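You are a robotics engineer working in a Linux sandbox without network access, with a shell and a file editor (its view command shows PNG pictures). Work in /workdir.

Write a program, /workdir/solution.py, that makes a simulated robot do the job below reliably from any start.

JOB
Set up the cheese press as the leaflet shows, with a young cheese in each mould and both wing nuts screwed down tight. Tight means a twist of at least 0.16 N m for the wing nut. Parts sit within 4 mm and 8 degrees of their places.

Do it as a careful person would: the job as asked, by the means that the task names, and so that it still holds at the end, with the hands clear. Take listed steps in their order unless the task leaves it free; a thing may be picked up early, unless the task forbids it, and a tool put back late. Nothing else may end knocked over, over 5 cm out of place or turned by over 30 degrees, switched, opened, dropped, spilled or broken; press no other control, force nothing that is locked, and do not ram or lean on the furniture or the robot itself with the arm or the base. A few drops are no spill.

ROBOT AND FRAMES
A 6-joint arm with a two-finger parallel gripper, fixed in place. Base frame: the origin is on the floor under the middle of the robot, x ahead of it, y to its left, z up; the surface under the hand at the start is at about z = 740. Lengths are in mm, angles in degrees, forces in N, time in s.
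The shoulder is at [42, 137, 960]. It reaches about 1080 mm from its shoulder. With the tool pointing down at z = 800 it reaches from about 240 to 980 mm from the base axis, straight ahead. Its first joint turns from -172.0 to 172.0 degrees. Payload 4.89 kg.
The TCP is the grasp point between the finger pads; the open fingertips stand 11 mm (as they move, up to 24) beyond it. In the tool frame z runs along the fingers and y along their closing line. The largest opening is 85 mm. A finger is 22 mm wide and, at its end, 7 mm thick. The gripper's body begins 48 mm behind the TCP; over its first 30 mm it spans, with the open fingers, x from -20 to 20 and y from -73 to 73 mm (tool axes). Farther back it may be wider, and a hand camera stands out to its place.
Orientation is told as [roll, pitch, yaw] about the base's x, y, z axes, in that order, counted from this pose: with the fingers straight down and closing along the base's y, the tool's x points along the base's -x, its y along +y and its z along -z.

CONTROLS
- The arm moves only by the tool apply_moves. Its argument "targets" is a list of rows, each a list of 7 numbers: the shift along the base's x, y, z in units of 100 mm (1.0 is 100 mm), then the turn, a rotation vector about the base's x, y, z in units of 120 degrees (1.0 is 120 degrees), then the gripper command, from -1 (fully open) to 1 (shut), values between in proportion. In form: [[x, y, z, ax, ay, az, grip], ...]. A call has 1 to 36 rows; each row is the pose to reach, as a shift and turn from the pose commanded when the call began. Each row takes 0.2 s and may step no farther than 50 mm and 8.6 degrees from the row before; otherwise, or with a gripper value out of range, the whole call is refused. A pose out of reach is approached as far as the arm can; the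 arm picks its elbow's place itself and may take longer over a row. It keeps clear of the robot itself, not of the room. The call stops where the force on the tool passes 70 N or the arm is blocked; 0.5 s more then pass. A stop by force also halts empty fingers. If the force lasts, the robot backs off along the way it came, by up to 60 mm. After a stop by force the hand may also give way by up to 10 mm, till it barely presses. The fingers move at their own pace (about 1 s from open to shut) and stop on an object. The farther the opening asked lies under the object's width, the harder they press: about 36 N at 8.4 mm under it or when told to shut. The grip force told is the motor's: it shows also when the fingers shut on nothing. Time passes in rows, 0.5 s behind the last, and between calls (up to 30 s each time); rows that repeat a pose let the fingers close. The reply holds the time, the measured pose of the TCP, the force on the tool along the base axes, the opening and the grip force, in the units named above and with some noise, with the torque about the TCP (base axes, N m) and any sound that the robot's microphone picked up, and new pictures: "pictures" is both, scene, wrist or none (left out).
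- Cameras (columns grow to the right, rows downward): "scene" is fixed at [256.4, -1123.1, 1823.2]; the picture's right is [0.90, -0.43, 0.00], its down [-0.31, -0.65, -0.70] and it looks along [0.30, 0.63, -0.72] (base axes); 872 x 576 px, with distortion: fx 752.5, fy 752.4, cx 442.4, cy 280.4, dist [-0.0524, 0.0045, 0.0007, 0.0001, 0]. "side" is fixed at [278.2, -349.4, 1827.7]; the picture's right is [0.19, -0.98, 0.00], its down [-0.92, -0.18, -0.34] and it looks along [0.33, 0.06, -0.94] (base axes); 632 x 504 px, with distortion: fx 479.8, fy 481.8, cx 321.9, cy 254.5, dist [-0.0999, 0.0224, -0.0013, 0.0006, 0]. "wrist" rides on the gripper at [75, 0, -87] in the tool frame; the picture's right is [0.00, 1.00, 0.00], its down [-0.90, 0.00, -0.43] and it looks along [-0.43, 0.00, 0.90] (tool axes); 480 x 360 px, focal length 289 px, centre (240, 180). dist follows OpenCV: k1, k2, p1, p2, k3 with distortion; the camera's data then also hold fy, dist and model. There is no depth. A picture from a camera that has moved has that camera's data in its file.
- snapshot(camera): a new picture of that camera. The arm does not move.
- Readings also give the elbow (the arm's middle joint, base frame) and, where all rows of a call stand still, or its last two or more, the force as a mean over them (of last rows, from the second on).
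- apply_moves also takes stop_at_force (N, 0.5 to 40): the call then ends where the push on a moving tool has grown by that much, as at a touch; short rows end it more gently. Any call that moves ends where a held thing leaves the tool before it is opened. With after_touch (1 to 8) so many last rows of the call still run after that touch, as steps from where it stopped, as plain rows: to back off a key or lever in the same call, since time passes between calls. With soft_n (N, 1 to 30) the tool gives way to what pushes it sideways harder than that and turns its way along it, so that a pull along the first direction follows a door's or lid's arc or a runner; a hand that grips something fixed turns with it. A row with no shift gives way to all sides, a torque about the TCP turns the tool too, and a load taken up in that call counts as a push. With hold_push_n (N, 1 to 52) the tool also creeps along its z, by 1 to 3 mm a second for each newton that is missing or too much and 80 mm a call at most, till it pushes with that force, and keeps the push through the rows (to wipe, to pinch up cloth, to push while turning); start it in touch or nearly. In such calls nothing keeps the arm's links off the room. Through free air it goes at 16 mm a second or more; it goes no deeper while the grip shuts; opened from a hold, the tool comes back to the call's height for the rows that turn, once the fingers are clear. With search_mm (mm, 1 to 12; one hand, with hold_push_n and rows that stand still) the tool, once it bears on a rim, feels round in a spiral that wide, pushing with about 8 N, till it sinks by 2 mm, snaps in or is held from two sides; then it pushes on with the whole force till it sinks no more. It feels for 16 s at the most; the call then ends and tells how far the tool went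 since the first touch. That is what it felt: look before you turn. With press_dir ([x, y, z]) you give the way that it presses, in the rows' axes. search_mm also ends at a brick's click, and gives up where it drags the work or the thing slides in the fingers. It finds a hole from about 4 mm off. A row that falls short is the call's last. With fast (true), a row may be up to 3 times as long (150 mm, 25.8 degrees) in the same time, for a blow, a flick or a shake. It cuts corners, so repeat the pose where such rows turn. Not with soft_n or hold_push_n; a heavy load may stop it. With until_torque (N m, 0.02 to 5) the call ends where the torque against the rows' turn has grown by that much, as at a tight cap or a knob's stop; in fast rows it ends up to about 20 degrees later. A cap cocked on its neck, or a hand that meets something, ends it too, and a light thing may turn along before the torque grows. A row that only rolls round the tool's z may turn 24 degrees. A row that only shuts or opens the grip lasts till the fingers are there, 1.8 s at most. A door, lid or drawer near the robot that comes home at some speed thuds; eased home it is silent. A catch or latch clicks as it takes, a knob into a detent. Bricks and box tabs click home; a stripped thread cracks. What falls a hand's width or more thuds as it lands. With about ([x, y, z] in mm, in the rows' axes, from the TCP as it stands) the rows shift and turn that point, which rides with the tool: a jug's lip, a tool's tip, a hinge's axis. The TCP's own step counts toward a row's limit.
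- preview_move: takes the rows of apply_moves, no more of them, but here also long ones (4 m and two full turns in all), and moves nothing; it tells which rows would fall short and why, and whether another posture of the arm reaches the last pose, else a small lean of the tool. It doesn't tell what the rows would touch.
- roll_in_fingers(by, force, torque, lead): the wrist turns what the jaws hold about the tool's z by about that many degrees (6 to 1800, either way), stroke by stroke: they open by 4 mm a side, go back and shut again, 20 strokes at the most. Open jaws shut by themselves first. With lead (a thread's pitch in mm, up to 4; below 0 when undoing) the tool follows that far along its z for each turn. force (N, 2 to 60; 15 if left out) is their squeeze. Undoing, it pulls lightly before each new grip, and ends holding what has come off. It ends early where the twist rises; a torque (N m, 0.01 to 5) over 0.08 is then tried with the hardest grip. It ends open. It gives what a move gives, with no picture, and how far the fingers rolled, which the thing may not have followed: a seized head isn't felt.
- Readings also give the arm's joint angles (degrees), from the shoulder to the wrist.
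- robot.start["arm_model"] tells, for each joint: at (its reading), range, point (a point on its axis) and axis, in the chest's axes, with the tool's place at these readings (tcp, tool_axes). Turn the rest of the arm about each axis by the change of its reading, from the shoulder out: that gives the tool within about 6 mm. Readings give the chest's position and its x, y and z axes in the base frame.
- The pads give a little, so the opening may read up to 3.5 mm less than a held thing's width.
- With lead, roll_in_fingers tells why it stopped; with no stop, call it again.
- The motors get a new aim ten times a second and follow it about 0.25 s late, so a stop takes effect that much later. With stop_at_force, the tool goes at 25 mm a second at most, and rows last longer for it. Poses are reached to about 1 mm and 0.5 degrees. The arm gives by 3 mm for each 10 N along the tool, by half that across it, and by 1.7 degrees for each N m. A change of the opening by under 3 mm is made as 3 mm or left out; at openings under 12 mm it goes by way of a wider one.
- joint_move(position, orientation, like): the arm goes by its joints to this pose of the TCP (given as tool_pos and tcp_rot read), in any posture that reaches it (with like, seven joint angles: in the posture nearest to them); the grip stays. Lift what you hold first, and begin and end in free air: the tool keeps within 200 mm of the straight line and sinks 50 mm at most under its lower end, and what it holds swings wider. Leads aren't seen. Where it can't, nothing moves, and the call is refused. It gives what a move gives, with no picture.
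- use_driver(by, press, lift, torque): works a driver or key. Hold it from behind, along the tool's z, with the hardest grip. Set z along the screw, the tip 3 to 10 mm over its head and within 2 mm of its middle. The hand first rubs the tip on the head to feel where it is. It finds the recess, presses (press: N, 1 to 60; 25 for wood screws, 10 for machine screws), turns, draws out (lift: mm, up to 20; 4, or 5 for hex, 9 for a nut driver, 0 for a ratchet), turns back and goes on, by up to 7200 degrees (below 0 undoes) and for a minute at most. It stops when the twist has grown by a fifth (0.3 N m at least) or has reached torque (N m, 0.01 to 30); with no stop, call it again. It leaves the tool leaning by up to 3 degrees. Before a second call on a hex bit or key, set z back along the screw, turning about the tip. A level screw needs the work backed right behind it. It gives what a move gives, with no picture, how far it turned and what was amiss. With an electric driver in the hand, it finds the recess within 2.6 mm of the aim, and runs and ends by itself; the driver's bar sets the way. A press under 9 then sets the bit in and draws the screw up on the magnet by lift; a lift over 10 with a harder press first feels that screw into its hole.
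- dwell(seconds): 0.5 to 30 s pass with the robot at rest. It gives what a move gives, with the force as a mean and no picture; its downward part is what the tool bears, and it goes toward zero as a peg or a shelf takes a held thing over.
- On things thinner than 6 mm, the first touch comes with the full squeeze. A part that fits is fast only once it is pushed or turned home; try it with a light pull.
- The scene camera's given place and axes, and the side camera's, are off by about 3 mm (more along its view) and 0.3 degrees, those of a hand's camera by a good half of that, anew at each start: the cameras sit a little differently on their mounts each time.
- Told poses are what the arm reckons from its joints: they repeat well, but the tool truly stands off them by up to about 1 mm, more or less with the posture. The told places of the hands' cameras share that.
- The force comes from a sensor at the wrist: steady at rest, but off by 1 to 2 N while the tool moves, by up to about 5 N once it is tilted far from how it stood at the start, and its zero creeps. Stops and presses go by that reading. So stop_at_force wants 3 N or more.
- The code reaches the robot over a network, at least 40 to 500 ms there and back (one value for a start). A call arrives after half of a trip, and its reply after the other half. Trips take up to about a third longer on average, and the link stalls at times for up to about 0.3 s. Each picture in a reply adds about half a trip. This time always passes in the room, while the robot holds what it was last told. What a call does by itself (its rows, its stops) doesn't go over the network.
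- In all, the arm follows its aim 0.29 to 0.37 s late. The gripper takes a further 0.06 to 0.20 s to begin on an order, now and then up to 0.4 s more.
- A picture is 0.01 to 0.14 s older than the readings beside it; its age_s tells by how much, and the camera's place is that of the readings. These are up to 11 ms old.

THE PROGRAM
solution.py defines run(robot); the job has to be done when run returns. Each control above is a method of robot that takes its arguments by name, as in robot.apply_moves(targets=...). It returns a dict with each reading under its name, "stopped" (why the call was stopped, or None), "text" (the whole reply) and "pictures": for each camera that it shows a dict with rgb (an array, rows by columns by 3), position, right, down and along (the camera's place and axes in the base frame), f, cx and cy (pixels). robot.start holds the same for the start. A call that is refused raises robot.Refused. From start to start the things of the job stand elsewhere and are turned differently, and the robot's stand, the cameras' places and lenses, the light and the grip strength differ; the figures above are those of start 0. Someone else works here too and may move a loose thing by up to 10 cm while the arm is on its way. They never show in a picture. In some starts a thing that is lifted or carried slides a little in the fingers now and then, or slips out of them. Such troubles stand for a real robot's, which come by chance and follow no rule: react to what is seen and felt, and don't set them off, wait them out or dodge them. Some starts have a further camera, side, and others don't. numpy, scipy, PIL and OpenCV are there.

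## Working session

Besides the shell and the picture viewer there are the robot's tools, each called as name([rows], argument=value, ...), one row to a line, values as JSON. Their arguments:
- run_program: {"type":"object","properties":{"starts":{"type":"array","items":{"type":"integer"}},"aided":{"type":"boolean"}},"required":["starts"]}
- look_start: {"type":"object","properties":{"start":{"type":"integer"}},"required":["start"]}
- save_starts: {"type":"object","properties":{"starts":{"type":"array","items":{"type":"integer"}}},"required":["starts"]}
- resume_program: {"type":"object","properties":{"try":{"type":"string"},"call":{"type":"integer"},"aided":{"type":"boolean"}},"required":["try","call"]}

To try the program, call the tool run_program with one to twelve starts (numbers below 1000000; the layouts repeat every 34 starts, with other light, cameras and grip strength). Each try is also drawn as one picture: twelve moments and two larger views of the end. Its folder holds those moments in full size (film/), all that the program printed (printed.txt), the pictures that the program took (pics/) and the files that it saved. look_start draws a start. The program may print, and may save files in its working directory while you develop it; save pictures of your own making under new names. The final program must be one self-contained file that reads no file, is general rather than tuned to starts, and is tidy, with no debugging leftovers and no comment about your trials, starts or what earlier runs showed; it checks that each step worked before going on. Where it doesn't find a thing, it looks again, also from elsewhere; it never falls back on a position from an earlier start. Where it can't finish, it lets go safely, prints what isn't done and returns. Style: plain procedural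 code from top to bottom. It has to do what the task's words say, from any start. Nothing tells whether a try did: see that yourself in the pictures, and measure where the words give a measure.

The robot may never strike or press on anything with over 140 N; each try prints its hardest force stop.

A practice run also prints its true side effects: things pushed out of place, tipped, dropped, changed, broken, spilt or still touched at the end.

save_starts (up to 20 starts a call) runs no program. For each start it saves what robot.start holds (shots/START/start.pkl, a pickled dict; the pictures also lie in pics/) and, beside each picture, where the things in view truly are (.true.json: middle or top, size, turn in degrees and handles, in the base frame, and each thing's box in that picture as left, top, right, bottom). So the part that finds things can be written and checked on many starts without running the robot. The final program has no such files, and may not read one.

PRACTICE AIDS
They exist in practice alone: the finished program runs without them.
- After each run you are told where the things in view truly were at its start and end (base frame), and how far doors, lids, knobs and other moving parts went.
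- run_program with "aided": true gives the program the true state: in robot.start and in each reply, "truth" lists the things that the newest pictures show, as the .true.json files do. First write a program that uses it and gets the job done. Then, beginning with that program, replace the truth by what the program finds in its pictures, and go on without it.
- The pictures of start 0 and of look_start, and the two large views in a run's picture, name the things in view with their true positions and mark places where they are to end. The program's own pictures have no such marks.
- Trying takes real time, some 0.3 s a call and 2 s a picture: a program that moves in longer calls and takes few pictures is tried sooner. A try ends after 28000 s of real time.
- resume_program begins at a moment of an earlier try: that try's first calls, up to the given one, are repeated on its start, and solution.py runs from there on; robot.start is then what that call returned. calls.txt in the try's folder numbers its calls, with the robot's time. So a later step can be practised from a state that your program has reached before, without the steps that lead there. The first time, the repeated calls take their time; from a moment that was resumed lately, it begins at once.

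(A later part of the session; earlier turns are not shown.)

```bash
cd /workdir && ls && ls src dev && wc -l src/*.py && cat dev/build.sh
```

```text
dev
pics
runs
shots
solution.py
src
src_022
start0
dev:
base.py
build.sh
c0.pkl
chk.py
col.py
colours.pkl
debug.py
e1.py
e2.py
e3.py
e4.py
e5.py
e6.py
e7.py
ed.py
exp1.py
exp2.py
exp3.py
exp4.py
fit1.pkl
fit13.pkl
fit17.pkl
fit18.pkl
fit2.pkl
fit20.pkl
fit22.pkl
fit28.pkl
fit30.pkl
fit4.pkl
fit8.pkl
fit9.pkl
lg.sh
lib.py
m0.png
m1.txt
m12.png
m18.png
m2.txt
m24.png
m30.png
m6.png
meas.py
meas2.py
mock.py
mont.py
ortho.py
probe.py
probe2.py
reach.py
summ.py
t1.py
t10.py
t11.py
t12.py
t13.py
t14.py
t15.py
t16.py
t17.py
t18.py
t19.py
t2.py
t20.py
t21.py
t22.py
t23.py
t3.py
t4.py
t5.py
t6.py
t7.py
t8.py
t9.py
tile.py
v.png
v2.png

src:
a_head.py
b_models.py
c_vision.py
d_arm.py
e_grips.py
f_moves.py
g_stock.py
h_handling.py
i_press.py
j_run.py
   83 src/a_head.py
  169 src/b_models.py
  278 src/c_vision.py
  131 src/d_arm.py
  164 src/e_grips.py
  124 src/f_moves.py
  138 src/g_stock.py
  165 src/h_handling.py
  188 src/i_press.py
   88 src/j_run.py
 1528 total
#!/bin/bash
cd /workdir; cat src/[a-y]_*.py > solution.py; [ "$1" = d ] && cat dev/debug.py >> solution.py; [ -n "$2" ] && cat "$2" >> solution.py; python3 -m pyflakes solution.py 2>/dev/null; python3 -c "import ast;ast.parse(open('solution.py').read())"; wc -l solution.py
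```

```bash
cd /workdir && cat src/a_head.py src/b_models.py src/c_vision.py
```

```text
"""Sets up the cheese press: tray, moulds, cheeses, followers, bar, springs, wing nuts.

The hand camera finds the parts by colour and outline and fits their edges. Every move is
checked against what was seen, and every step is checked by force, grip width and picture.
Lengths are in mm, angles in degrees, forces in N and torques in N m.
"""
from itertools import product
from types import SimpleNamespace as Record

import cv2
import numpy as np
from scipy import ndimage
from scipy.optimize import least_squares
from scipy.spatial import ConvexHull
from scipy.spatial.transform import Rotation

X, Y, Z = np.eye(3)
TOOL_DOWN = np.diag([-1.0, 1.0, -1.0])
OPEN = 85.0

world = Record()


# ---------------------------------------------------------------- small geometry

def turn(axis, degrees):
    return Rotation.from_rotvec(np.multiply(axis, degrees), degrees=True).as_matrix()


def rotvec(R):
    return Rotation.from_matrix(R).as_rotvec(degrees=True)


def length(v):
    return np.linalg.norm(v, axis=-1)


def unit(v):
    return v / np.maximum(length(v), 1e-9)[..., None]


def heading(v):
    return np.degrees(np.arctan2(v[1], v[0]))


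def angle_between(a, b):
    return np.degrees(np.arccos(np.clip(unit(a) @ unit(b), -1, 1)))


def pose(p, R):
    return Record(p=np.array(p, float), R=R)


def shifted(a, shift):
    return pose(a.p + shift, a.R)


def compose(a, b):
    return pose(a.p + a.R @ b.p, a.R @ b.R)


def inverse(a):
    return pose(-a.R.T @ a.p, a.R.T)


def set_pose(thing, a):
    thing.p, thing.R = a.p.copy(), a.R


def hand_turn(yaw, tilt=0.0, lean=0.0):
    """The tool pointing down at this yaw; a positive tilt lowers the camera's side."""
    return turn(Z, yaw) @ turn(X, lean) @ turn(Y, -tilt) @ TOOL_DOWN


def tilt_of(R):
    return angle_between(R[:, 2], Z)


def stood_up(R):
    """These axes after the shortest turn that makes their z upright."""
    return turn(unit(np.cross(R[:, 2], Z)), tilt_of(R)) @ R


# ---------------------------------------------------------------- shapes of the things
# A thing is a set of convex solids. Its origin is the middle of its underside, z is up.

def box(size, bottom=0.0, x=0.0, y=0.0):
    corners = np.array(list(product((-0.5, 0.5), (-0.5, 0.5), (0, 1))))
    return corners * size + [x, y, bottom]


def circle(radius, z, x=0.0):
    a = np.linspace(0, 2 * np.pi, int(np.clip(radius * 2, 24, 48)), endpoint=False)
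    return np.c_[x + radius * np.cos(a), radius * np.sin(a), np.full(len(a), z)]


def lathe(profile, x=0.0):
    rim = circle(profile[0][0], 0) / profile[0][0]
    return np.vstack([rim * radius + [x, 0, z] for radius, z in profile])


def rounded(radius, bottom, top, fillet):
    """An upright cylinder with rounded edges."""
    arc = [(radius - fillet * (1 - np.sin(a)), fillet * (1 - np.cos(a))) for a in np.radians([0, 30, 60, 90])]
    return lathe([(r, bottom + z) for r, z in arc] + [(r, top - z) for r, z in arc])


def prism(outline, thickness):
    return np.array([(x, side * thickness / 2, z) for x, z in outline for side in (-1, 1)])


def make_solid(corners):
    """Corners, face planes, and the face planes with bevels added for telling distances."""
    faces = np.unique(ConvexHull(corners).equations.round(5), axis=0)
    bevels = unit(np.array([d for d in product((-1.0, 0, 1), repeat=3) if any(d)]))
    hull = np.vstack([faces, np.c_[bevels, -(corners @ bevels.T).max(0)]])
    middle = (corners.min(0) + corners.max(0)) / 2
    return Record(corners=corners, faces=faces, hull=hull, middle=middle, size=np.ptp(corners, axis=0),
                  radius=length(corners - middle).max())


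def edge_samples(corners, spacing):
    """Points along a solid's edges, each with its direction and its two faces' normals."""
    hull = ConvexHull(corners)
    normals, samples = hull.equations[:, :3], []
    for i, k in product(range(len(normals)), range(3)):
        j = hull.neighbors[i, k]
        if j > i and normals[i] @ normals[j] < 0.9999:
            a, b = corners[np.delete(hull.simplices[i], k)]
            count = max(1, round(length(b - a) / spacing))
            samples += [(a + (b - a) * (n + 0.5) / count, unit(b - a), normals[i], normals[j])
                        for n in range(count)]
    return samples


UPRIGHT, ON_SIDE, ON_HEAD = turn(X, 0), turn(X, 90), turn(X, 180)


def make_shape(name, solids, spacing, colour, rests=(UPRIGHT,), yaws=(0,), rims=(), crisp=1.0):
    """colour: limits of its tone; rests: the ways it can lie, the usual one first; yaws: the
    turns in which to look for it upright; rims: (radius, z, x, facing) of its holes; crisp:
    the share of its edges that are really there."""
    samples = [s for corners in solids for s in edge_samples(corners, spacing)]
    for radius, z, x, facing in rims:
        samples += [(p, unit(np.cross(Z, p - x * X)), facing * Z, 0 * Z)
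                    for p in circle(radius, z, x)]
    corners = np.vstack(solids)
    low, high = corners.min(0), corners.max(0)
    return Record(name=name, solids=[make_solid(c) for c in solids], edges=np.array(samples),
                  corners=corners, size=high - low, middle=(low + high) / 2, crisp=crisp,
                  colour=np.array(colour), rests=rests, yaws=yaws, round=len(yaws) == 1)


ROD_X, ROD_TOP, SEAT_X = 116.0, 188.0, 45.0
WING = [(9.5, 3.5), (13.1, 3.6), (21.5, 14), (21.1, 21.8), (14.1, 22.7), (7.7, 13)]
SIDES = (-1, 1)
HALF_TURN = range(0, 180, 15)
WOOD = ((-1.0, 0.27), (-0.04, 0.055), (-0.028, 0.028))
GREY = ((-0.9, 1.0), (-0.21, -0.02), (-0.06, 0.04))

SLATE = make_shape(
    "slate",
    [box((280, 124, 26))]
    + [box((24.7, 6.7, 6.5), 26, a * 62.6, b * 49.6) for a in SIDES for b in SIDES]
    + [box((6.7, 39.5, 6.5), 26, a * 97.7) for a in SIDES]
    + [lathe([(9, 26), (9, 29.4)], a * ROD_X) for a in SIDES]
    + [lathe([(4, 29.4), (4, 186), (3.1, ROD_TOP)], a * ROD_X) for a in SIDES],
    5, ((-1.4, 0.0), (-0.34, -0.13), (-0.08, 0.02)), yaws=HALF_TURN)
LEAFLET = make_shape(
    "leaflet", [prism([(-96.5, 0), (96.5, 0), (49.5, 265)], 420)],
    12, ((0.15, 1.0), (-0.2, 0.03), (-0.06, 0.04)), yaws=range(-45, 46, 15))
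TRAY = make_shape(
    "tray",
    [box((180, 84, 4))]
    + [box((186, 3, 19.4), 0, 0, a * 43.5) for a in SIDES]
    + [box((3, 84, 19.4), 0, a * 91.5) for a in SIDES]
    + [lathe([(35, 4), (35, 10.4)], a * SEAT_X) for a in SIDES],
    5, GREY, yaws=HALF_TURN,
    rims=[(31, 4.2, a * SEAT_X, 1) for a in SIDES])
BAR = make_shape(
    "bar", [box((276, 36, 16))],
    6, ((-1.6, 0.3), (0.17, 0.6), (-0.03, 0.2)), yaws=HALF_TURN,
    rims=[(5.1, 8 + b * 8, a * ROD_X, b) for a in SIDES for b in SIDES])
MOULD = make_shape(
    "mould", [lathe([(30.2, 0), (30.2, 70)])],
    4, GREY, (UPRIGHT, ON_SIDE), rims=[(28.3, 70, 0, 1)])
CHEESE = make_shape(
    "cheese", [rounded(25.9, 0, 40, 3.5)],
    4, ((-0.3, 1.0), (-0.12, 0.2), (-0.13, 0.04)), (UPRIGHT, ON_SIDE))
FOLLOWER = make_shape(
    "follower", [rounded(26, 0, 12, 1.2), rounded(14, 6, 56, 0.8)],
    4, ((-0.7, 0.8), (0.04, 0.3), (-0.08, 0.02)), (UPRIGHT, turn(X, 105.3), ON_HEAD))
SPRING = make_shape(
    "spring", [lathe([(10, 0), (10, 32)])],
    3, GREY, (UPRIGHT, ON_SIDE), rims=[(4.8, 32, 0, 1), (4.8, 0, 0, -1)], crisp=0.85)
NUT = make_shape(
    "wing nut",
    [lathe([(9.7, 0), (8, 12.2)])] + [prism(WING, 3.7) * [a, 1, 1] for a in SIDES],
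    2, ((-1.4, 0.8), (0.17, 1.1), (-0.35, -0.06)),
    (ON_SIDE, ON_SIDE @ turn(Z, 22), ON_SIDE @ turn(Z, -22), turn(X, 123), UPRIGHT, ON_HEAD), HALF_TURN,
    [(4.2, 12.2, 0, 1), (4.2, 0, 0, -1)])
SHAPES = [SLATE, LEAFLET, TRAY, BAR, MOULD, FOLLOWER, CHEESE, SPRING, NUT]


def fingertip(width):
    """How far the fingertips stand beyond the TCP at this opening."""
    return np.interp(width, [0, 19, 36, 44, 55, 70.6, 85.3], [24.3, 24.6, 23.2, 22.2, 20.5, 16.6, 11.3])


def finger_corners(width):
    """The fingers and their links as convex solids in the tool frame, a little too large."""
    y, z = width / 2, fingertip(width)
    finger = [(y - 1, z + 1), (y + 8, z + 1), (y + 12, z - 10), (y + 15, z - 45), (y - 1, z - 45)]
    link = [(y - 1, z - 42), (y + 31, z - 42), (y + 35, z - 52), (73, -80), (4, -80)]
    return [prism(outline, thickness)[:, [1, 0, 2]] * [1, side, 1]
            for outline, thickness in ((finger, 24), (link, 34)) for side in SIDES]


def make_part(shape, spot, R):
    """A thing at rest on the table with its middle over the spot."""
    p = np.array([spot[0], spot[1], 0.0]) - R @ shape.middle
    p[2] = world.table - (shape.corners @ R[2]).min()
    return Record(shape=shape, p=p, R=R, known=True, placed=False)


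def middle(part):
    return part.p + part.R @ part.shape.middle


def upright(part):
    return part.R[2, 2] > 0.95


def lying(part):
    return abs(part.R[2, 2]) < 0.9


def bearing(part):
    """Which way the part points: with its axis if it lies, else with its length."""
    return heading(part.R[:, 2 if lying(part) else 0])


def roll_of(part):
    """How far a nut has rolled toward one wing."""
    return abs(90 - angle_between(part.R[:, 0], Z)) if part.shape is NUT else 0


def others(part=None):
    """The things whose places are known, but for this one."""
    return [other for other in world.parts if other.known and other is not part]


# ---------------------------------------------------------------- seeing

def make_view(picture, tool, width):
    """A picture from the hand camera with the tool's pose, and masks of what the fingers
    (past_fingers) and the held thing (clear) leave in sight."""
    rgb = np.asarray(picture["rgb"], np.float32)
    view = Record(rgb=rgb, tool=tool, f=picture["f"], tone=None,
                  centre=np.array([picture["cx"], picture["cy"]]) - 0.5)
    view.past_fingers = 1 - paint(view, [tool.p + c @ tool.R.T for c in finger_corners(width)])
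    load = paint(view, solid_corners([world.held] if world.held else []))
    view.clear = view.past_fingers * (1 - cv2.dilate(load, np.ones((5, 5))))
    return view


def camera(view):
    return compose(view.tool, world.mount)


def project(view, points, eye=None):
    eye = eye or camera(view)
    local = (points - eye.p) @ eye.R
    return view.centre + view.f * local[..., :2] / np.maximum(local[..., 2:], 1.0)


def sample(image, uv, how=cv2.INTER_LINEAR):
    uv = np.clip(uv, -1e4, 1e4).astype(np.float32)
    return cv2.remap(image, uv[..., 0], uv[..., 1], how)


def fill(size, point_sets):
    """A mask of the convex hulls of some sets of pixel places."""
    mask = np.zeros(size, np.uint8)
    for points in point_sets:
        outline = cv2.convexHull(np.round(np.clip(points, -2e4, 2e4) * 8).astype(np.int32))
        cv2.fillConvexPoly(mask, outline, 1, shift=3)
    return mask.astype(np.float32)


def paint(view, corner_sets):
    return fill(view.rgb.shape[:2], [project(view, corners) for corners in corner_sets])


def solid_corners(parts):
    return [part.p + solid.corners @ part.R.T for part in parts for solid in part.shape.solids]


def within(tones, limits):
    """1 where a tone lies within the limits, 0 where it does not, with soft borders."""
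    low, high = np.transpose(limits)
    depth = np.minimum(tones - low, high - tones) / [0.15, 0.025, 0.015]
    return np.clip(depth.min(2) + 0.5, 0, 1).astype(np.float32)


def tone(view):
    """Brightness, yellowness and redness of each pixel, as logarithms relative to the table
    round about it. Sheen and shade count as table where no sharp edge sets them off."""
    if view.tone is None:
        red, green, blue = np.log(cv2.GaussianBlur(view.rgb, (0, 0), 0.8) + 12).transpose(2, 0, 1)
        raw = np.dstack([green, green - blue, red - green + 0.55 * (blue - green)])
        pixels = raw[view.clear > 0][::11]
        view.wood = np.median(pixels, axis=0) if world.wood is None else world.wood
        for spread in (0.08, 0.05, 0.03, 0.03):
            near = length((pixels - view.wood) / [10, 1, 1]) < spread
            if near.sum() > 300:
                view.wood = np.median(pixels[near], axis=0)
        raw -= view.wood
        soft = cv2.GaussianBlur(raw * np.float32([1, 2, 2]), (0, 0), 1)
        slope = length(np.dstack(np.gradient(soft, axis=(0, 1))))
        steep = slope > np.clip(3.5 * np.median(slope[view.clear > 0]), 0.03, 0.06)
        patches, count = ndimage.label(~ndimage.binary_dilation(steep) & (view.clear > 0))
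        woody = ndimage.mean(within(raw, WOOD), patches, np.arange(count + 1)) > 0.6
        weight = (woody[patches] & (patches > 0))[2::4, 2::4, None].astype(np.float32)
        total = cv2.GaussianBlur(np.dstack([raw[2::4, 2::4] * weight, weight]), (0, 0), 5)
        view.tone = raw - cv2.resize(total[..., :3] / (total[..., 3:] + 0.02), raw.shape[1::-1])
        view.tone[..., 1] += np.interp(view.tone[..., 0], [-0.7, -0.1, 0.15, 0.5], [-0.035, -0.012, 0.01, 0.08])
    return view.tone


def table_colour(views):
    for view in views:
        tone(view)
        view.tone = None
    return np.median([view.wood for view in views], axis=0)


def level_grid(centre, cells, cell):
    """Points of a square, level grid; rows run along x and columns along y."""
    steps = np.arange(-cells, cells + 1) * cell
    return centre + steps[:, None, None] * X + steps[None, :, None] * Y


def hidden(points, eye, parts):
    """Which points lie behind some solid as seen from the eye."""
    blocked = np.zeros(len(points), bool)
    for part in parts:
        local, origin = (points - part.p) @ part.R, (eye - part.p) @ part.R
        rays = origin - local
        for solid in part.shape.solids:
            near = length(np.cross(solid.middle - local, unit(rays))) < solid.radius
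            if near.any():
                height = local[near] @ solid.faces[:, :3].T + solid.faces[:, 3] + 0.3
                rate = rays[near] @ solid.faces[:, :3].T
                crossing = -height / np.where(abs(rate) < 1e-9, 1e-9, rate)
                enter = np.where(rate < 0, crossing, 0).max(1, initial=0)
                leave = np.where(rate >= 0, crossing, 1).min(1, initial=1)
                blocked[near] |= enter < leave
    return blocked


def visible_edges(part, view):
    """Edge points that should show: in the part's frame, as pixels, and their normals there."""
    eye = camera(view)
    points, along, face_a, face_b = part.shape.edges.transpose(1, 0, 2)
    rays = (eye.p - part.p) @ part.R - points
    front_a, front_b = (rays * face_a).sum(1) > 0, (rays * face_b).sum(1) > 0
    sharp = (face_a * face_b).sum(1) < 0.7
    shown = (front_a != front_b) | (sharp & front_a)
    points, along = points[shown], along[shown]
    placed = part.p + points @ part.R.T
    uv = project(view, placed, eye)
    normals = unit(project(view, placed + 0.1 * along @ part.R.T, eye) - uv)[:, ::-1] * [1, -1]
    mask = view.past_fingers if part is world.held else view.clear
    keep = sample(mask, uv[:, None] + normals[:, None] * [[-2], [2]]).min(1) > 0.99
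    keep[keep] = ~hidden(placed[keep], eye.p, others(part) + [part])
    return points[keep], uv[keep], normals[keep]


def nearest_edges(view, uv, normals, reach):
    """For each point, the offset along its normal to a strong edge near it, and if there is one."""
    steps = np.arange(-reach - 1, reach + 1.01, 0.5)
    line = uv[:, None] + steps[:, None] * normals[:, None]
    sideways = normals[:, None, ::-1] * [1, -1]
    profile = sum(sample(view.rgb, line + k * sideways, cv2.INTER_CUBIC) for k in (-1, 0, 1)) / 3
    slope = length(profile[:, 2:] - profile[:, :-2])
    before, peak, after = slope[:, :-2], slope[:, 1:-1], slope[:, 2:]
    score = peak * (peak >= before) * (peak >= after) * np.exp(-0.7 * (steps[2:-2] / reach) ** 2)
    best = np.arange(len(uv)), score.argmax(1)
    bend = np.minimum(before[best] - 2 * peak[best] + after[best], -1e-6)
    offset = steps[2:-2][best[1]] + np.clip(0.25 * (before[best] - after[best]) / bend, -0.25, 0.25)
    return offset, score[best] > 12


def edge_matches(part, views, reach):
    matches = []
    for view in views:
        points, uv, normals = visible_edges(part, view)
        if len(points):
            offset, found = nearest_edges(view, uv, normals, reach)
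            matches.append(Record(view=view, points=points, normals=normals, offset=offset,
                                  found=found, target=uv + normals * offset[:, None]))
    return matches


def support(part, views, unseen=0.0):
    """The share of the part's edges that the pictures bear out; unseen if they hardly show it."""
    hits = [m.found & (abs(m.offset) < np.clip(170 / length(middle(part) - camera(m.view).p), 1.1, 1.7))
            for m in edge_matches(part, views, 2)]
    return (sum(h.sum() for h in hits) / part.shape.crisp + 10 * unseen) / (sum(map(len, hits)) + 10)


NARROW, WIDE = (3, 2, 1.5), (12, 8, 5, 3, 2, 1.5)


def fit(part, views, leeway, axes=np.eye(3), reaches=(5, 3, 2, 1.5), mount_leeway=(0,) * 6):
    """Moves the part onto its edges in the pictures and returns their support. leeway is the
    doubt about its shift along and turn about the axes; mount_leeway that about the camera."""
    leeway = np.array([*leeway, *mount_leeway], float)
    free = leeway > 0
    first, pivot, mount = pose(part.p, part.R), middle(part), world.mount

    def apply(values):
        change = np.zeros(12)
        change[free] = values * leeway[free]
        spin = turn(axes @ change[3:6], 1)
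        part.p, part.R = pivot + axes @ change[:3] + spin @ (first.p - pivot), spin @ first.R
        world.mount = compose(mount, pose(change[6:9], turn(change[9:], 1)))

    def misfit(values, matches, scale):
        apply(values)
        gaps = [((project(m.view, part.p + m.points @ part.R.T) - m.target) * m.normals).sum(1)[m.found]
                for m in matches]
        return np.concatenate([np.sign(g) * scale * np.sqrt(np.log1p((g / scale) ** 2)) for g in gaps] + [1.5 * values])

    values = np.zeros(free.sum())
    for reach in reaches:
        matches = edge_matches(part, views, reach)
        values = least_squares(misfit, values, args=(matches, reach / 3), xtol=1e-4, ftol=1e-4, max_nfev=12).x
        apply(values)
    return support(part, views)


def fit_on_table(part, views, doubt=4.0, reaches=(5, 3, 2, 1.5)):
    """Fits a part that rests as it did: it may slide and turn, and a nut may roll on its hub."""
    spin = 8 if lying(part) or not part.shape.round else 0
    roll = 4 if part.shape is NUT and abs(part.R[2, 2]) < 0.1 else 0
    return fit(part, views, (doubt, doubt, 0, roll, 0, spin), turn(Z, bearing(part)), reaches)


def fit_best(part, views, guesses, schedules):
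    """Fits the part from each of some poses, keeps the best and returns its support."""
    fits = []
    for guess, reaches in product(guesses, schedules):
        set_pose(part, guess)
        fits.append((fit_on_table(part, views, reaches=reaches), pose(part.p, part.R)))
    seen, best = max(fits, key=lambda f: f[0])
    set_pose(part, best)
    return seen


def fit_roughly_known(part, views, doubt):
    """The leaflet is tried from several poses, as its printed frame is easily taken for its edge."""
    if part.shape is not LEAFLET:
        return fit_on_table(part, views, doubt, (int(doubt), 4, 3, 2, 1.5))
    guesses = [compose(part, pose(k * X, turn(Z, yaw))) for k in (-9, -3, 3) for yaw in (-3, 0, 3)]
    return fit_best(part, views, guesses, [(4, 2, 1.5)])


def outline_match(shape, spot, rest, layers):
    """The rest pose near a spot whose outline best parts the shape's colour from the table."""
    cell = max(1.5, length(shape.size) / 70)
    inner, slack = int(0.62 * length(shape.size) / cell) + 6, int(6 + 0.2 * length(shape.size) / cell)
    grid = level_grid(spot, inner + slack, cell)
    warped = [(camera(view).p, cv2.split(sample(maps, project(view, grid)))) for view, maps in layers]
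    warped.sort(key=lambda w: -w[1][2][2 * slack:-2 * slack, 2 * slack:-2 * slack].mean() / length(w[0] - spot))

    def rate(yaw):
        part = make_part(shape, spot, turn(Z, yaw) @ rest)
        sums = np.zeros((4, 2 * slack + 1, 2 * slack + 1))
        for eye, (own, wood, shown) in warped[:4]:
            flat = [eye + (c - eye) * (spot[2] - eye[2]) / (c[:, 2:] - eye[2]) for c in solid_corners([part])]
            inside = fill((2 * inner + 1,) * 2, [(f - spot)[:, 1::-1] / cell + inner for f in flat])
            around = cv2.dilate(inside, np.ones((9, 9))) - inside
            for total, image, mask in zip(sums, (own - wood, shown) * 2, (inside, inside, around, around)):
                total += cv2.matchTemplate(image, mask, cv2.TM_CCORR) / max(mask.sum(), 1)
        score = (sums[0] / (sums[1] + 0.15) - sums[2] / (sums[3] + 0.15)) / 2
        part.p[:2] += (np.array(np.unravel_index(score.argmax(), score.shape)) - slack) * cell
        return Record(score=score.max(), part=part, yaw=yaw)

    yaws = np.arange(0, 360, 15) if abs(rest[2, 2]) < 0.9 else shape.yaws
    best = max(map(rate, yaws), key=lambda r: r.score)
    for step in (7, 3.5, 1.5) if len(yaws) > 1 else ():
        best = max([best, rate(best.yaw - step), rate(best.yaw + step)], key=lambda r: r.score)
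    best.settled = abs(middle(best.part) - spot)[:2].max() < 0.5 * slack * cell
    return best


def detect(shape, views, centre, radius, rests, count=1):
    """Up to count things of this shape on the table, among what known things do not explain."""
    layers = []
    for view in views:
        unexplained = view.clear * (1 - cv2.dilate(paint(view, solid_corners(others())), np.ones((3, 3))))
        wood = within(tone(view), WOOD)
        maps = np.dstack([within(tone(view), shape.colour) * (1 - wood), wood, np.ones_like(wood)])
        layers.append((view, maps * unexplained[..., None]))
    level = world.table + min(shape.size[2] / 2, 25)
    grid = level_grid(np.array([*centre[:2], level]), int(radius / 4), 4)
    total = sum(sample(maps, project(view, grid)) for view, maps in layers)
    own, wood = (total[..., k] / (total[..., 2] + 0.3) for k in (0, 1))
    blur = np.sqrt(shape.size[0] * shape.size[1]) / 14
    heat = (ndimage.gaussian_filter(own, blur) - ndimage.gaussian_filter(own, 3 * blur)) \
        * np.minimum(1, 2 * ndimage.gaussian_filter(wood, 3 * blur))
    peaks = np.argwhere((heat == ndimage.maximum_filter(heat, int(4 * blur) + 3)) & (heat > 0.03))
    rated = []
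    for peak, rest in product(sorted(map(tuple, peaks), key=lambda peak: -heat[peak])[:count + 4], rests):
        match = outline_match(shape, grid[peak], rest, layers)
        for _ in range(2):
            if match.score > 0.2 and not match.settled:
                match = outline_match(shape, np.array([*middle(match.part)[:2], level]), rest, layers)
        if match.score > (0.3 if shape is LEAFLET else 0.43):
            match.edges = fit_roughly_known(match.part, views, 4 + blur / 2)
            rated.append(match)
    found = []
    for match in sorted(rated, key=lambda r: -r.score * r.edges ** 2):
        if match.edges > 0.55 and all(length(middle(match.part) - middle(f)) > shape.size[1] for f in found):
            found.append(match.part)
    return found[:count]
```

```bash
cd /workdir && cat src/d_arm.py src/e_grips.py src/f_moves.py
```

```text
# ---------------------------------------------------------------- the arm and its room
# A stance is the TCP's place followed by three wrist angles in radians: the dip of the
# wrist's middle link and the last two joints. Straight lines between stances are paths.

UPPER_ARM, FOREARM, WRIST_ASIDE, WRIST_LINK, WRIST_TO_TCP = 425.0, 392.0, 134.0, 100.0, 242.0


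def stance(tool):
    along = tool.R[:, 2]
    wrist = tool.p - WRIST_TO_TCP * along - world.shoulder
    swing = np.arctan2(wrist[1], wrist[0]) - np.arcsin(min(1, WRIST_ASIDE / length(wrist[:2])))
    out = np.array([np.cos(swing), np.sin(swing), 0])
    aside = np.cross(Z, out)
    link = unit(np.cross(along, aside))
    return np.array([*tool.p, np.arctan2(-link[2], link @ out), np.arccos(along @ aside),
                     np.arctan2(-tool.R[:, 0] @ np.cross(along, link), -tool.R[:, 0] @ link)])


def arm_at(stances):
    """For each stance: the tool's axes, the elbow's bend, if it is reached, and the arm as balls."""
    p = stances[:, :3] - world.shoulder
    dip, sway, roll = stances[:, 3:].T[..., None]
    offset = (WRIST_ASIDE + WRIST_TO_TCP * np.cos(sway[:, 0])) / length(p[:, :2])
    swing = np.arctan2(p[:, 1], p[:, 0]) - np.arcsin(np.clip(offset, -1, 1))
    out = np.c_[np.cos(swing), np.sin(swing), 0 * swing]
    aside = np.cross(Z, out)
    link = np.cos(dip) * out - np.sin(dip) * Z
    along = np.cos(sway) * aside - np.sin(sway) * (np.cos(dip) * Z + np.sin(dip) * out)
    across = -np.cos(roll) * link - np.sin(roll) * np.cross(along, link)
    wrist = p - WRIST_TO_TCP * along
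    end = wrist - WRIST_LINK * link - WRIST_ASIDE * aside
    cosine = (length(end) ** 2 - UPPER_ARM ** 2 - FOREARM ** 2) / (2 * UPPER_ARM * FOREARM)
    bend = np.arccos(np.clip(cosine, -1, 1))
    lean = np.arctan2((end * out).sum(1), end[:, 2]) \
        - np.arctan2(FOREARM * np.sin(bend), UPPER_ARM + FOREARM * np.cos(bend))
    elbow = UPPER_ARM * (np.sin(lean)[:, None] * out + np.cos(lean)[:, None] * Z)
    balls = ([(elbow + k * aside, 65) for k in (25, 85, 145)]
             + [(elbow + k * (end - elbow), 57) for k in np.linspace(0.14, 1.04, 16)]
             + [(end + k * aside, 41) for k in np.linspace(34, WRIST_ASIDE, 6)]
             + [(wrist - k * link, 41) for k in np.linspace(0, 130, 7)]
             + [(wrist + k * along, 41) for k in np.linspace(15, 115, 6)])
    bend = np.degrees(bend)
    reached = (bend > 6) & (bend < 150) & (abs(roll[:, 0]) < np.radians(173)) & (abs(sway[:, 0] - np.pi / 2) < 1.1)
    return Record(R=np.stack([across, np.cross(along, across), along], axis=2), bend=bend, reached=reached,
                  balls=np.stack([b[0] for b in balls], axis=1) + world.shoulder, radii=[b[1] for b in balls])


def hand_balls(width):
    """The gripper and its camera as rows of x, y, z and radius in the tool frame."""
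    y, z = width / 2, fingertip(width)
    finger = ([(x, y + 4, z - k, 4.5) for x in (-7, 0, 7) for k in (4, 12, 22, 32)]
              + [(x, y + 6.5, z - k, 5.5) for x in (-4, 4) for k in (13, 22, 31, 40)]
              + [(x, y + k, z - 53, 10) for x in (-5, 5) for k in (10, 24)]
              + [(0, y / 2 + 36, -58, 17), (0, 50, -80, 20), (0, 22, -66, 21)])
    body = ([(0, 0, -98, 42), (0, 0, -115, 41), (80, 0, -98, 23), (50, 0, -115, 18)]
            + [(-34, y, z, 22) for y in (-8, 8) for z in (-88, -108)])
    return np.vstack([body, finger, np.multiply(finger, [1, -1, 1, 1])])


def load_balls(part, grasp):
    """A part as a heap of small balls, in the frame in which it has this pose."""
    steps = [np.linspace(-size / 2 + 3, size / 2 - 3, int(size / 12) + 2) for size in part.shape.size]
    points = part.shape.middle + np.array(list(product(*steps)))
    points = points[distance_to([part], part.p + points @ part.R.T, 9) < 1.5]
    return np.c_[grasp.p + points @ grasp.R.T, np.full(len(points), 5)]


def distance_to(parts, points, limits):
    """How far each point is from the nearest of the parts, up to its limit."""
    distances = np.broadcast_to(limits, points.shape[:-1]).astype(float).ravel()
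    for part in parts:
        local = (points.reshape(-1, 3) - part.p) @ part.R
        close = np.flatnonzero((abs(local - part.shape.middle) - part.shape.size / 2).max(1) < distances)
        for solid in part.shape.solids:
            near = close[(abs(local[close] - solid.middle) - solid.size / 2).max(1) < distances[close]]
            outside = (local[near] @ solid.hull[:, :3].T + solid.hull[:, 3]).max(1)
            distances[near] = np.minimum(distances[near], outside)
    return distances.reshape(points.shape[:-1])


def clearance(stances, balls, parts):
    """For each stance, the gap (up to 30) between robot and room; -99 if it is out of reach."""
    arm = arm_at(stances)
    hand = stances[:, None, :3] + balls[:, :3] @ arm.R.transpose(0, 2, 1)
    centres = np.concatenate([arm.balls, hand], axis=1)
    radii = np.r_[arm.radii, balls[:, 3]]
    above_table = centres[..., 2] - world.table + np.where(radii < 8, 15, 0)
    room = np.minimum(above_table, world.wall - centres[..., 0])
    gaps = np.minimum(room, distance_to(parts, centres, radii + 30)) - radii
    return np.where(arm.reached, gaps.min(1), -99)


def raised(start, height):
    """The stance lifted to a height, and drawn in as far as the arm's reach asks."""
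    if start[2] >= height:
        return start
    inward = unit((world.shoulder - start[:3]) * [1, 1, 0])
    tries = np.array([[*(start[:2] + k * inward[:2]), height, *start[3:]] for k in range(0, 400, 4)])
    return tries[np.argmax(arm_at(tries).bend > min(22, arm_at(start[None]).bend[0]))]


def leg(a, b):
    """Stances from a to b, one for each row, gathering and losing speed gently."""
    fine = a + np.linspace(0, 1, 9)[:, None] * (b - a)
    R = arm_at(fine).R
    rows = 8 * max(length(b[:3] - a[:3]) / 8 / 46, length(rotvec(R[1:] @ R[:-1].transpose(0, 2, 1))).max() / 8)
    count = int(np.ceil(rows)) + 2 if rows > 1 else 2
    speeds = np.minimum(1, np.minimum(np.arange(1, count + 1), np.arange(count, 0, -1)) / 3)
    return a + (np.cumsum(speeds) / speeds.sum())[:, None] * (b - a)


def plan_path(start, goal, balls, parts):
    """The corners of a low way up, across and down that keeps well clear, or None."""
    a, b = stance(start), stance(goal)
    lowest = 0 if length(goal.p - start.p) < 90 else 150
    best, least = None, np.inf
    for height in world.table + np.array([lowest, 180, 210, 240, 270, 300, 340, 390, 440]):
        corners = [a, raised(a, height), raised(b, height), b]
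        path = np.vstack([np.linspace(c, d, 2 + int(length((d - c) * [1, 1, 1, 240, 240, 140]) / 10))
                          for c, d in zip(corners, corners[1:])])
        gaps = clearance(path, balls, parts)
        gone = np.r_[0, np.cumsum(length(np.diff(path[:, :3], axis=0)))]
        wanted = np.minimum(np.minimum(gaps[0] + 0.15 * gone, gaps[-1] + 0.15 * (gone[-1] - gone)), 20)
        lack = (wanted - gaps).max()
        if gaps[-1] > 0 and gaps.min() > min(gaps[0], gaps[-1], 10) - 2.5 and lack < least - 2:
            best, least = corners, lack
        if least < 2:
            break
    return best


# ---------------------------------------------------------------- choosing grips and places
# For each shape: how deep between the fingers it is held, how much wider they open, how far
# they are told to shut, and its holds as (point, closing direction, width, cost).

GRIPS = {
    "tray": (6.5, 17, 0, [((0, side * 44.3, 13), Y, 3, 0) for side in SIDES]),
    "mould": (13, 14, 55, [((0, 0, 58 + up), None, 60.4, up) for up in (0, 4)]),
    "cheese": (8.5, 14, 48.8, [((0, 0, 32.5), None, 51, 0)]),
    "follower": (10, 16, 0, [((0, 0, 46 + up), None, 28, up) for up in (0, 4)]),
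    "bar": (6, 9, 0, [((x, 0, 9), Y, 36, abs(x) / 3) for x in range(-120, 121, 40)]),
    "spring": (9, 14, 14, [((0, 0, 23 + up), None, 20, up) for up in (0, 4)]),
    "wing nut": (9.5, 12, 0, [((0, 0, 17.7), X, 44, 0), ((0, 0, 9), Z, 19, 25)]),
}
RIM_GRIP = (5, 14, 0, [(29.2 * out + 66 * Z, out, 3.5, 0) for out in circle(1, 0)])
TILTS, LEANS = [*range(-70, -40, 2), *range(-40, 37, 4)], (0, -5, 5, -10, 10)
HOVER = 65.0


def fingertip_height(tool, width):
    """How far the lowest corner of the fingertips is above the table."""
    return tool.p[2] - world.table - abs(tool.R[2]) @ [11, width / 2 + 7, fingertip(width)]


def grips(part, tilts, leans=(0,), yaw_step=10, kind=None):
    """The ways to take the part with the tool at these tilts and the fingers at these slopes."""
    depth, extra, shut, holds = kind or GRIPS[part.shape.name]
    for point, direction, width, cost in holds:
        if direction is not None:
            closing = part.R @ direction
            yaws = [heading(closing) + 90 * side for side in SIDES if abs(closing[2]) < 0.6]
        elif lying(part):
            yaws = [bearing(part) + yaw for yaw in (0, 180)]
        else:
            yaws = heading(part.p - world.shoulder) + np.arange(0, 360, yaw_step)
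        spot = part.p + part.R @ point
        for yaw, tilt, lean in product(yaws, tilts, leans):
            R, sine = hand_turn(yaw, tilt, lean), np.sin(np.radians(tilt))
            beyond = fingertip(width) - (depth if abs(tilt) < 40 else min(depth, 7))
            p = spot - R @ [6 * sine * (spot[2] < world.table + 20), 0, beyond]
            p[2] += max(0, 0.5 - fingertip_height(pose(p, R), width))
            if not lean or fingertip(width) - (spot - p) @ R[:, 2] - abs(R[2, 1]) * width / 2 > 1.5:
                yield Record(tool=pose(p, R), point=np.array(point), width=width, opening=width + extra, shut=shut,
                             cost=cost + 0.4 * abs(tilt) + 3 * abs(lean), tilt=tilt, release=part.R)


def pose_costs(tools, balls, parts):
    """What speaks against coming straight down to each pose; infinite where it cannot be done."""
    stances = np.array([stance(tool) for tool in tools])
    gaps, bends = np.full(len(tools), 30.0), np.full(len(tools), 180.0)
    for height in (0, HOVER, HOVER / 2):
        lifted = stances + [0, 0, height, 0, 0, 0]
        arm = arm_at(lifted)
        gaps[~arm.reached], bends = 0, np.minimum(bends, arm.bend)
        for batch in np.array_split(np.flatnonzero(gaps > 0.5), 1 + len(tools) // 300):
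            gaps[batch] = np.minimum(gaps[batch], clearance(lifted[batch], balls, parts))
    costs = 150 / (abs(gaps) + 2) + 0.6 * np.maximum(0, 35 - bends) + 2 * abs(stances[:, 5] - stance(world.aim)[5])
    return np.where(gaps > 0.5, costs, np.inf)


def best_grip(part, options, limit=np.inf):
    """The easiest of the grips over which the camera has the part in sight. After a mishap
    chance has a say, so that the same grip is not tried over and over."""
    options, obstacles = list(options), others(world.held or part)
    costs = np.array([grip.cost for grip in options], float)
    for opening in {grip.opening for grip in options}:
        group = [k for k, grip in enumerate(options) if grip.opening == opening]
        costs[group] += pose_costs([options[k].tool for k in group], hand_balls(opening), obstacles)
    corners = np.vstack(solid_corners([part]))
    for k in np.argsort(costs + world.chance.uniform(0, 5 * min(world.mishaps, 5), len(costs))):
        eye = compose(options[k].tool, world.mount).p + HOVER * Z
        if costs[k] < limit and hidden(corners, eye, obstacles).mean() < 0.4:
            return options[k]
    return None


def plain_grip(part):
    """The grip from straight above with which an upright part goes onto the press."""
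    return best_grip(part, (g for g in grips(part, [0]) if g.cost == 0 and upright(part)), 55)


def righting_grip(part):
    """A grip from which the wrist can stand the part up, or so nearly that it settles on its
    base. A part on its head is laid on its side first."""
    targets = [90] if tilt_of(part.R) > 150 else [0, 12, 24, 32] if part.shape is NUT else [0, 12, 24]
    options = []
    for grip, target, side in product(grips(part, (-60, -45, -30, -15, 0, 15, 30, 35)), targets, SIDES):
        swing = turn(unit(grip.tool.R[:, 1] * [1, 1, 0]), side * (tilt_of(part.R) - target))
        place = make_part(part.shape, part.p, swing @ part.R)
        after = compose(place, compose(inverse(part), grip.tool))
        if (abs(tilt_of(place.R) - target) < 3 and fingertip_height(after, grip.width) > 0
                and -62 < np.degrees(np.arctan2(-after.R[2, 0], -after.R[2, 2])) < 37):
            options.append(Record(**{**vars(grip), "release": place.R, "cost": grip.cost + 0.6 * target}))
    return best_grip(part, options, 35 + min((grip.cost for grip in options), default=0))


def levelling_touch(nut):
    """A pose in which the fingertips' edges bear on both wings of a lying nut."""
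    spot = np.array([*(nut.p + 19 * nut.R[:, 2])[:2], world.table + 6])
    options = []
    for side, tilt in product(SIDES, (0, 15, 30)):
        R = hand_turn(bearing(nut) + 90 - 90 * side, side * tilt)
        options.append(Record(tool=pose(spot - R @ [11 * side, 0, fingertip(26)], R), width=26, opening=26, cost=tilt))
    return best_grip(nut, options)


def settled(place):
    """How a part comes to rest that is let go in this pose: if it leans, it tips back about its foot."""
    R = stood_up(place.R) if tilt_of(place.R) < 40 else place.R
    foot = place.shape.corners[(place.shape.corners @ place.R[2]).argmin()]
    return make_part(place.shape, place.p + place.R @ foot + R @ (place.shape.middle - foot), R)


def next_grip(part):
    return plain_grip(part) if upright(part) else righting_grip(part)


def fetching_grip(part):
    """Any grip that reaches the part, be it far away or in a tight spot."""
    return best_grip(part, grips(part, TILTS, (0,) if part.shape.round else LEANS, 2), 90)


def awkward_grip(part):
    """The last resort: a grip on a mould's near wall, or one with the very fingertips."""
    on_wall = part.shape is MOULD and upright(part) and best_grip(part, grips(part, TILTS, (-25, 25), kind=RIM_GRIP))
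    return on_wall or best_grip(part, grips(part, TILTS, LEANS, 3, (4.5, *GRIPS[part.shape.name][1:])))


def dragging_touch(part):
    """A pose in which the shut fingers bear on a low part's top, with the shift that gains most
    room. A lying part is drawn lengthwise if possible, since it rolls sideways."""
    corners = np.vstack(solid_corners([part]))
    top = corners[corners[:, 2] > corners[:, 2].max() - 0.5].mean(0)
    points = load_balls(part, part)[:, :3]
    shifts = [way for way in circle(25, 0) if distance_to(others(part), points + way / 5, 9).min()
              > distance_to(others(part), points, 9).min() - 0.5]
    if not shifts or (part.shape.round and upright(part)):
        return None
    shift = max(shifts, key=lambda way: np.sqrt(np.maximum(distance_to(others(part), points + way, 90), 0)).mean()
                + 0.02 * way @ unit(world.shoulder - top) + 0.4 * abs(way @ part.R[:, 2]))
    tools = [pose(top - R @ [-11 * np.sign(R[2, 0].round(3)), 0, fingertip(0)], R)
             for R in (hand_turn(yaw, tilt) for yaw in range(0, 360, 10) for tilt in (-40, -25, -10, 0, 10, 25))]
    ends = pose_costs([shifted(tool, shift) for tool in tools], hand_balls(0), others(part))
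    return best_grip(part, [Record(tool=tool, width=0, opening=0, shift=shift, cost=cost + 50 * abs(tool.R[2, 0]))
                            for tool, cost in zip(tools, ends)])


def free_place(part, R):
    """Where to set the held part down, turned like R but for its yaw, so that it is easy to
    take again: a pose on the stretch of table over which the parts were found."""
    spots = level_grid(world.slate.p + 20 * Z, 20, 25).reshape(-1, 3)
    spots = spots[(spots[:, :2] @ world.area[:, :2].T + world.area[:, 2]).max(1) < -15]
    room = distance_to(others(part), spots, 110)
    far = np.maximum(0, abs(length((spots - world.shoulder)[:, :2]) - 570) - 130)
    ranking = 0.06 * length(spots - part.p) + 0.3 * far - room
    balls = np.vstack([hand_balls(world.grip.opening), load_balls(part, world.grasp) + [0, 0, 0, 2.5]])
    for limit, spot in product((22, 45), spots[np.argsort(ranking)[:60]]):
        places = [make_part(part.shape, spot, turn(Z, yaw) @ R) for yaw in range(0, 360, 15)]
        costs = pose_costs([compose(place, inverse(world.grasp)) for place in places], balls, others(part))
        for k in np.argsort(costs)[:4 if upright(places[0]) else None]:
            if costs[k] < limit and next_grip(settled(places[k])):
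                return places[k]
    raise RuntimeError(f"no free place for the {part.shape.name}")


# ---------------------------------------------------------------- moving and looking
# world.aim is the pose last commanded, world.tool the pose last measured.

def note(reading):
    """Keeps what the robot tells. What it holds rides along."""
    world.reading, world.width = reading, reading["opening"]
    R = Rotation.from_euler("xyz", reading["tcp_rot"], degrees=True).as_matrix()
    world.tool = pose(reading["tool_pos"], R @ TOOL_DOWN)
    if world.held:
        set_pose(world.held, compose(world.tool, world.grasp))


def send(steps, **options):
    """One call, its rows given as (shift, turn) from the aim. True if it ran to its end."""
    grip = 1 - 2 * min(world.opening, OPEN) / OPEN
    note(world.robot.apply_moves(
        targets=[[*map(float, (*shift / 100, *spin / 120, grip))] for shift, spin in steps], **options))
    shift, spin = steps[-1]
    world.aim = pose(world.aim.p + shift, turn(spin, 1) @ world.aim.R)
    if world.reading["stopped"] or "hold_push_n" in options:
        world.aim = world.tool
    return not world.reading["stopped"]


def follow(poses, **options):
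    """Runs the tool through the poses, a row for each. True if nothing stopped it."""
    while poses:
        steps = [(a.p - world.aim.p, rotvec(a.R @ world.aim.R.T)) for a in poses[:36]]
        count = next((k for k, (_, spin) in enumerate(steps) if length(spin) > 168), len(steps))
        if not send(steps[:count], **options):
            return False
        poses = poses[count:]
    return True


def set_grip(opening):
    world.opening = opening
    send([(0 * Z, 0 * Z)] * 2)


def holds():
    return world.reading["finger_force"] > 1.5 and -min(4, world.grip.width / 2) < world.width - world.grip.width < 4


def check_load():
    if world.held and not holds():
        lost, world.held = world.held, None
        lost.known, world.focus = False, middle(lost)
        raise RuntimeError(f"the {lost.shape.name} has left the fingers")


def go_by(corners):
    stances = np.vstack([np.vstack([leg(a, b), b]) for a, b in zip(corners, corners[1:]) if a is not b])
    arrived = follow([pose(s[:3], R) for s, R in zip(stances, arm_at(stances).R)])
    check_load()
    if not arrived:
        raise RuntimeError(f"the arm was held up ({world.reading['stopped']})")


def rise(height=HOVER):
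    """Straight up, as far as the arm reaches."""
    tries = stance(world.aim) + np.linspace(height, 0, 12)[:, None] * [0, 0, 1, 0, 0, 0]
    go_by([tries[-1], tries[arm_at(tries).reached.argmax()]])


def find_way(goal):
    balls = hand_balls(world.width)
    if world.held:
        balls = np.vstack([balls, load_balls(world.held, world.grasp)])
    return plan_path(world.aim, goal, balls, others(world.held))


def travel(goal, opening=None):
    """Goes to the goal by a free way. Empty fingers narrow before they go, and widen afterwards."""
    opening = world.opening if world.held or opening is None else opening
    if opening < world.opening:
        set_grip(opening)
    corners = find_way(goal)
    if corners is None:
        raise RuntimeError("no free way for the arm")
    go_by(corners)
    if opening > world.opening:
        set_grip(opening)
    drift = rotvec(world.tool.R @ world.aim.R.T)
    world.aim = pose(world.aim.p + 0.3 * (world.tool.p - world.aim.p), turn(drift, 0.3) @ world.aim.R)


def lower(point, marks, force=4):
    """Straight down to the point, slowly near the marked heights, till the first touch.
    Returns how far above the point it ended."""
    heights = [world.aim.p[2]] * 2
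    while heights[-1] > point[2]:
        near = any(abs(heights[-1] - mark - 2) < 6 for mark in marks)
        heights.append(max(point[2], heights[-1] - (1.4 if near else 4.8)))
    follow([pose([*point[:2], z], world.aim.R) for z in heights], stop_at_force=force)
    check_load()
    return world.tool.p[2] - point[2]


def look():
    return make_view(world.robot.snapshot(camera="wrist")["pictures"]["wrist"], world.tool, world.width)


def look_from(point, yaws, distance):
    """Pictures of the point from about these sides, as far as the arm can get there."""
    views = []
    for yaw in yaws:
        for swivel, tilt, farther in product((0, -25, 25), (0, 15, 30), (0, 50, 110)):
            R = hand_turn(yaw + swivel, tilt)
            sight = turn(Y, 5) @ world.mount.R[:, 2]
            tool = pose(point - R @ (world.mount.p + (distance + farther) * sight), R)
            if np.isfinite(pose_costs([tool], hand_balls(OPEN), others(world.held))[0]) and find_way(tool):
                travel(tool, OPEN)
                views.append(look())
                break
    return views


def look_around(point, spread, distance):
    """Pictures of the point from the robot's side and from left and right, the nearest first."""
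    swivels = np.array([-spread, 0, spread]) * (1 if stance(world.aim)[5] > 0 else -1)
    return look_from(point, heading(point - world.shoulder) + swivels, distance)
```

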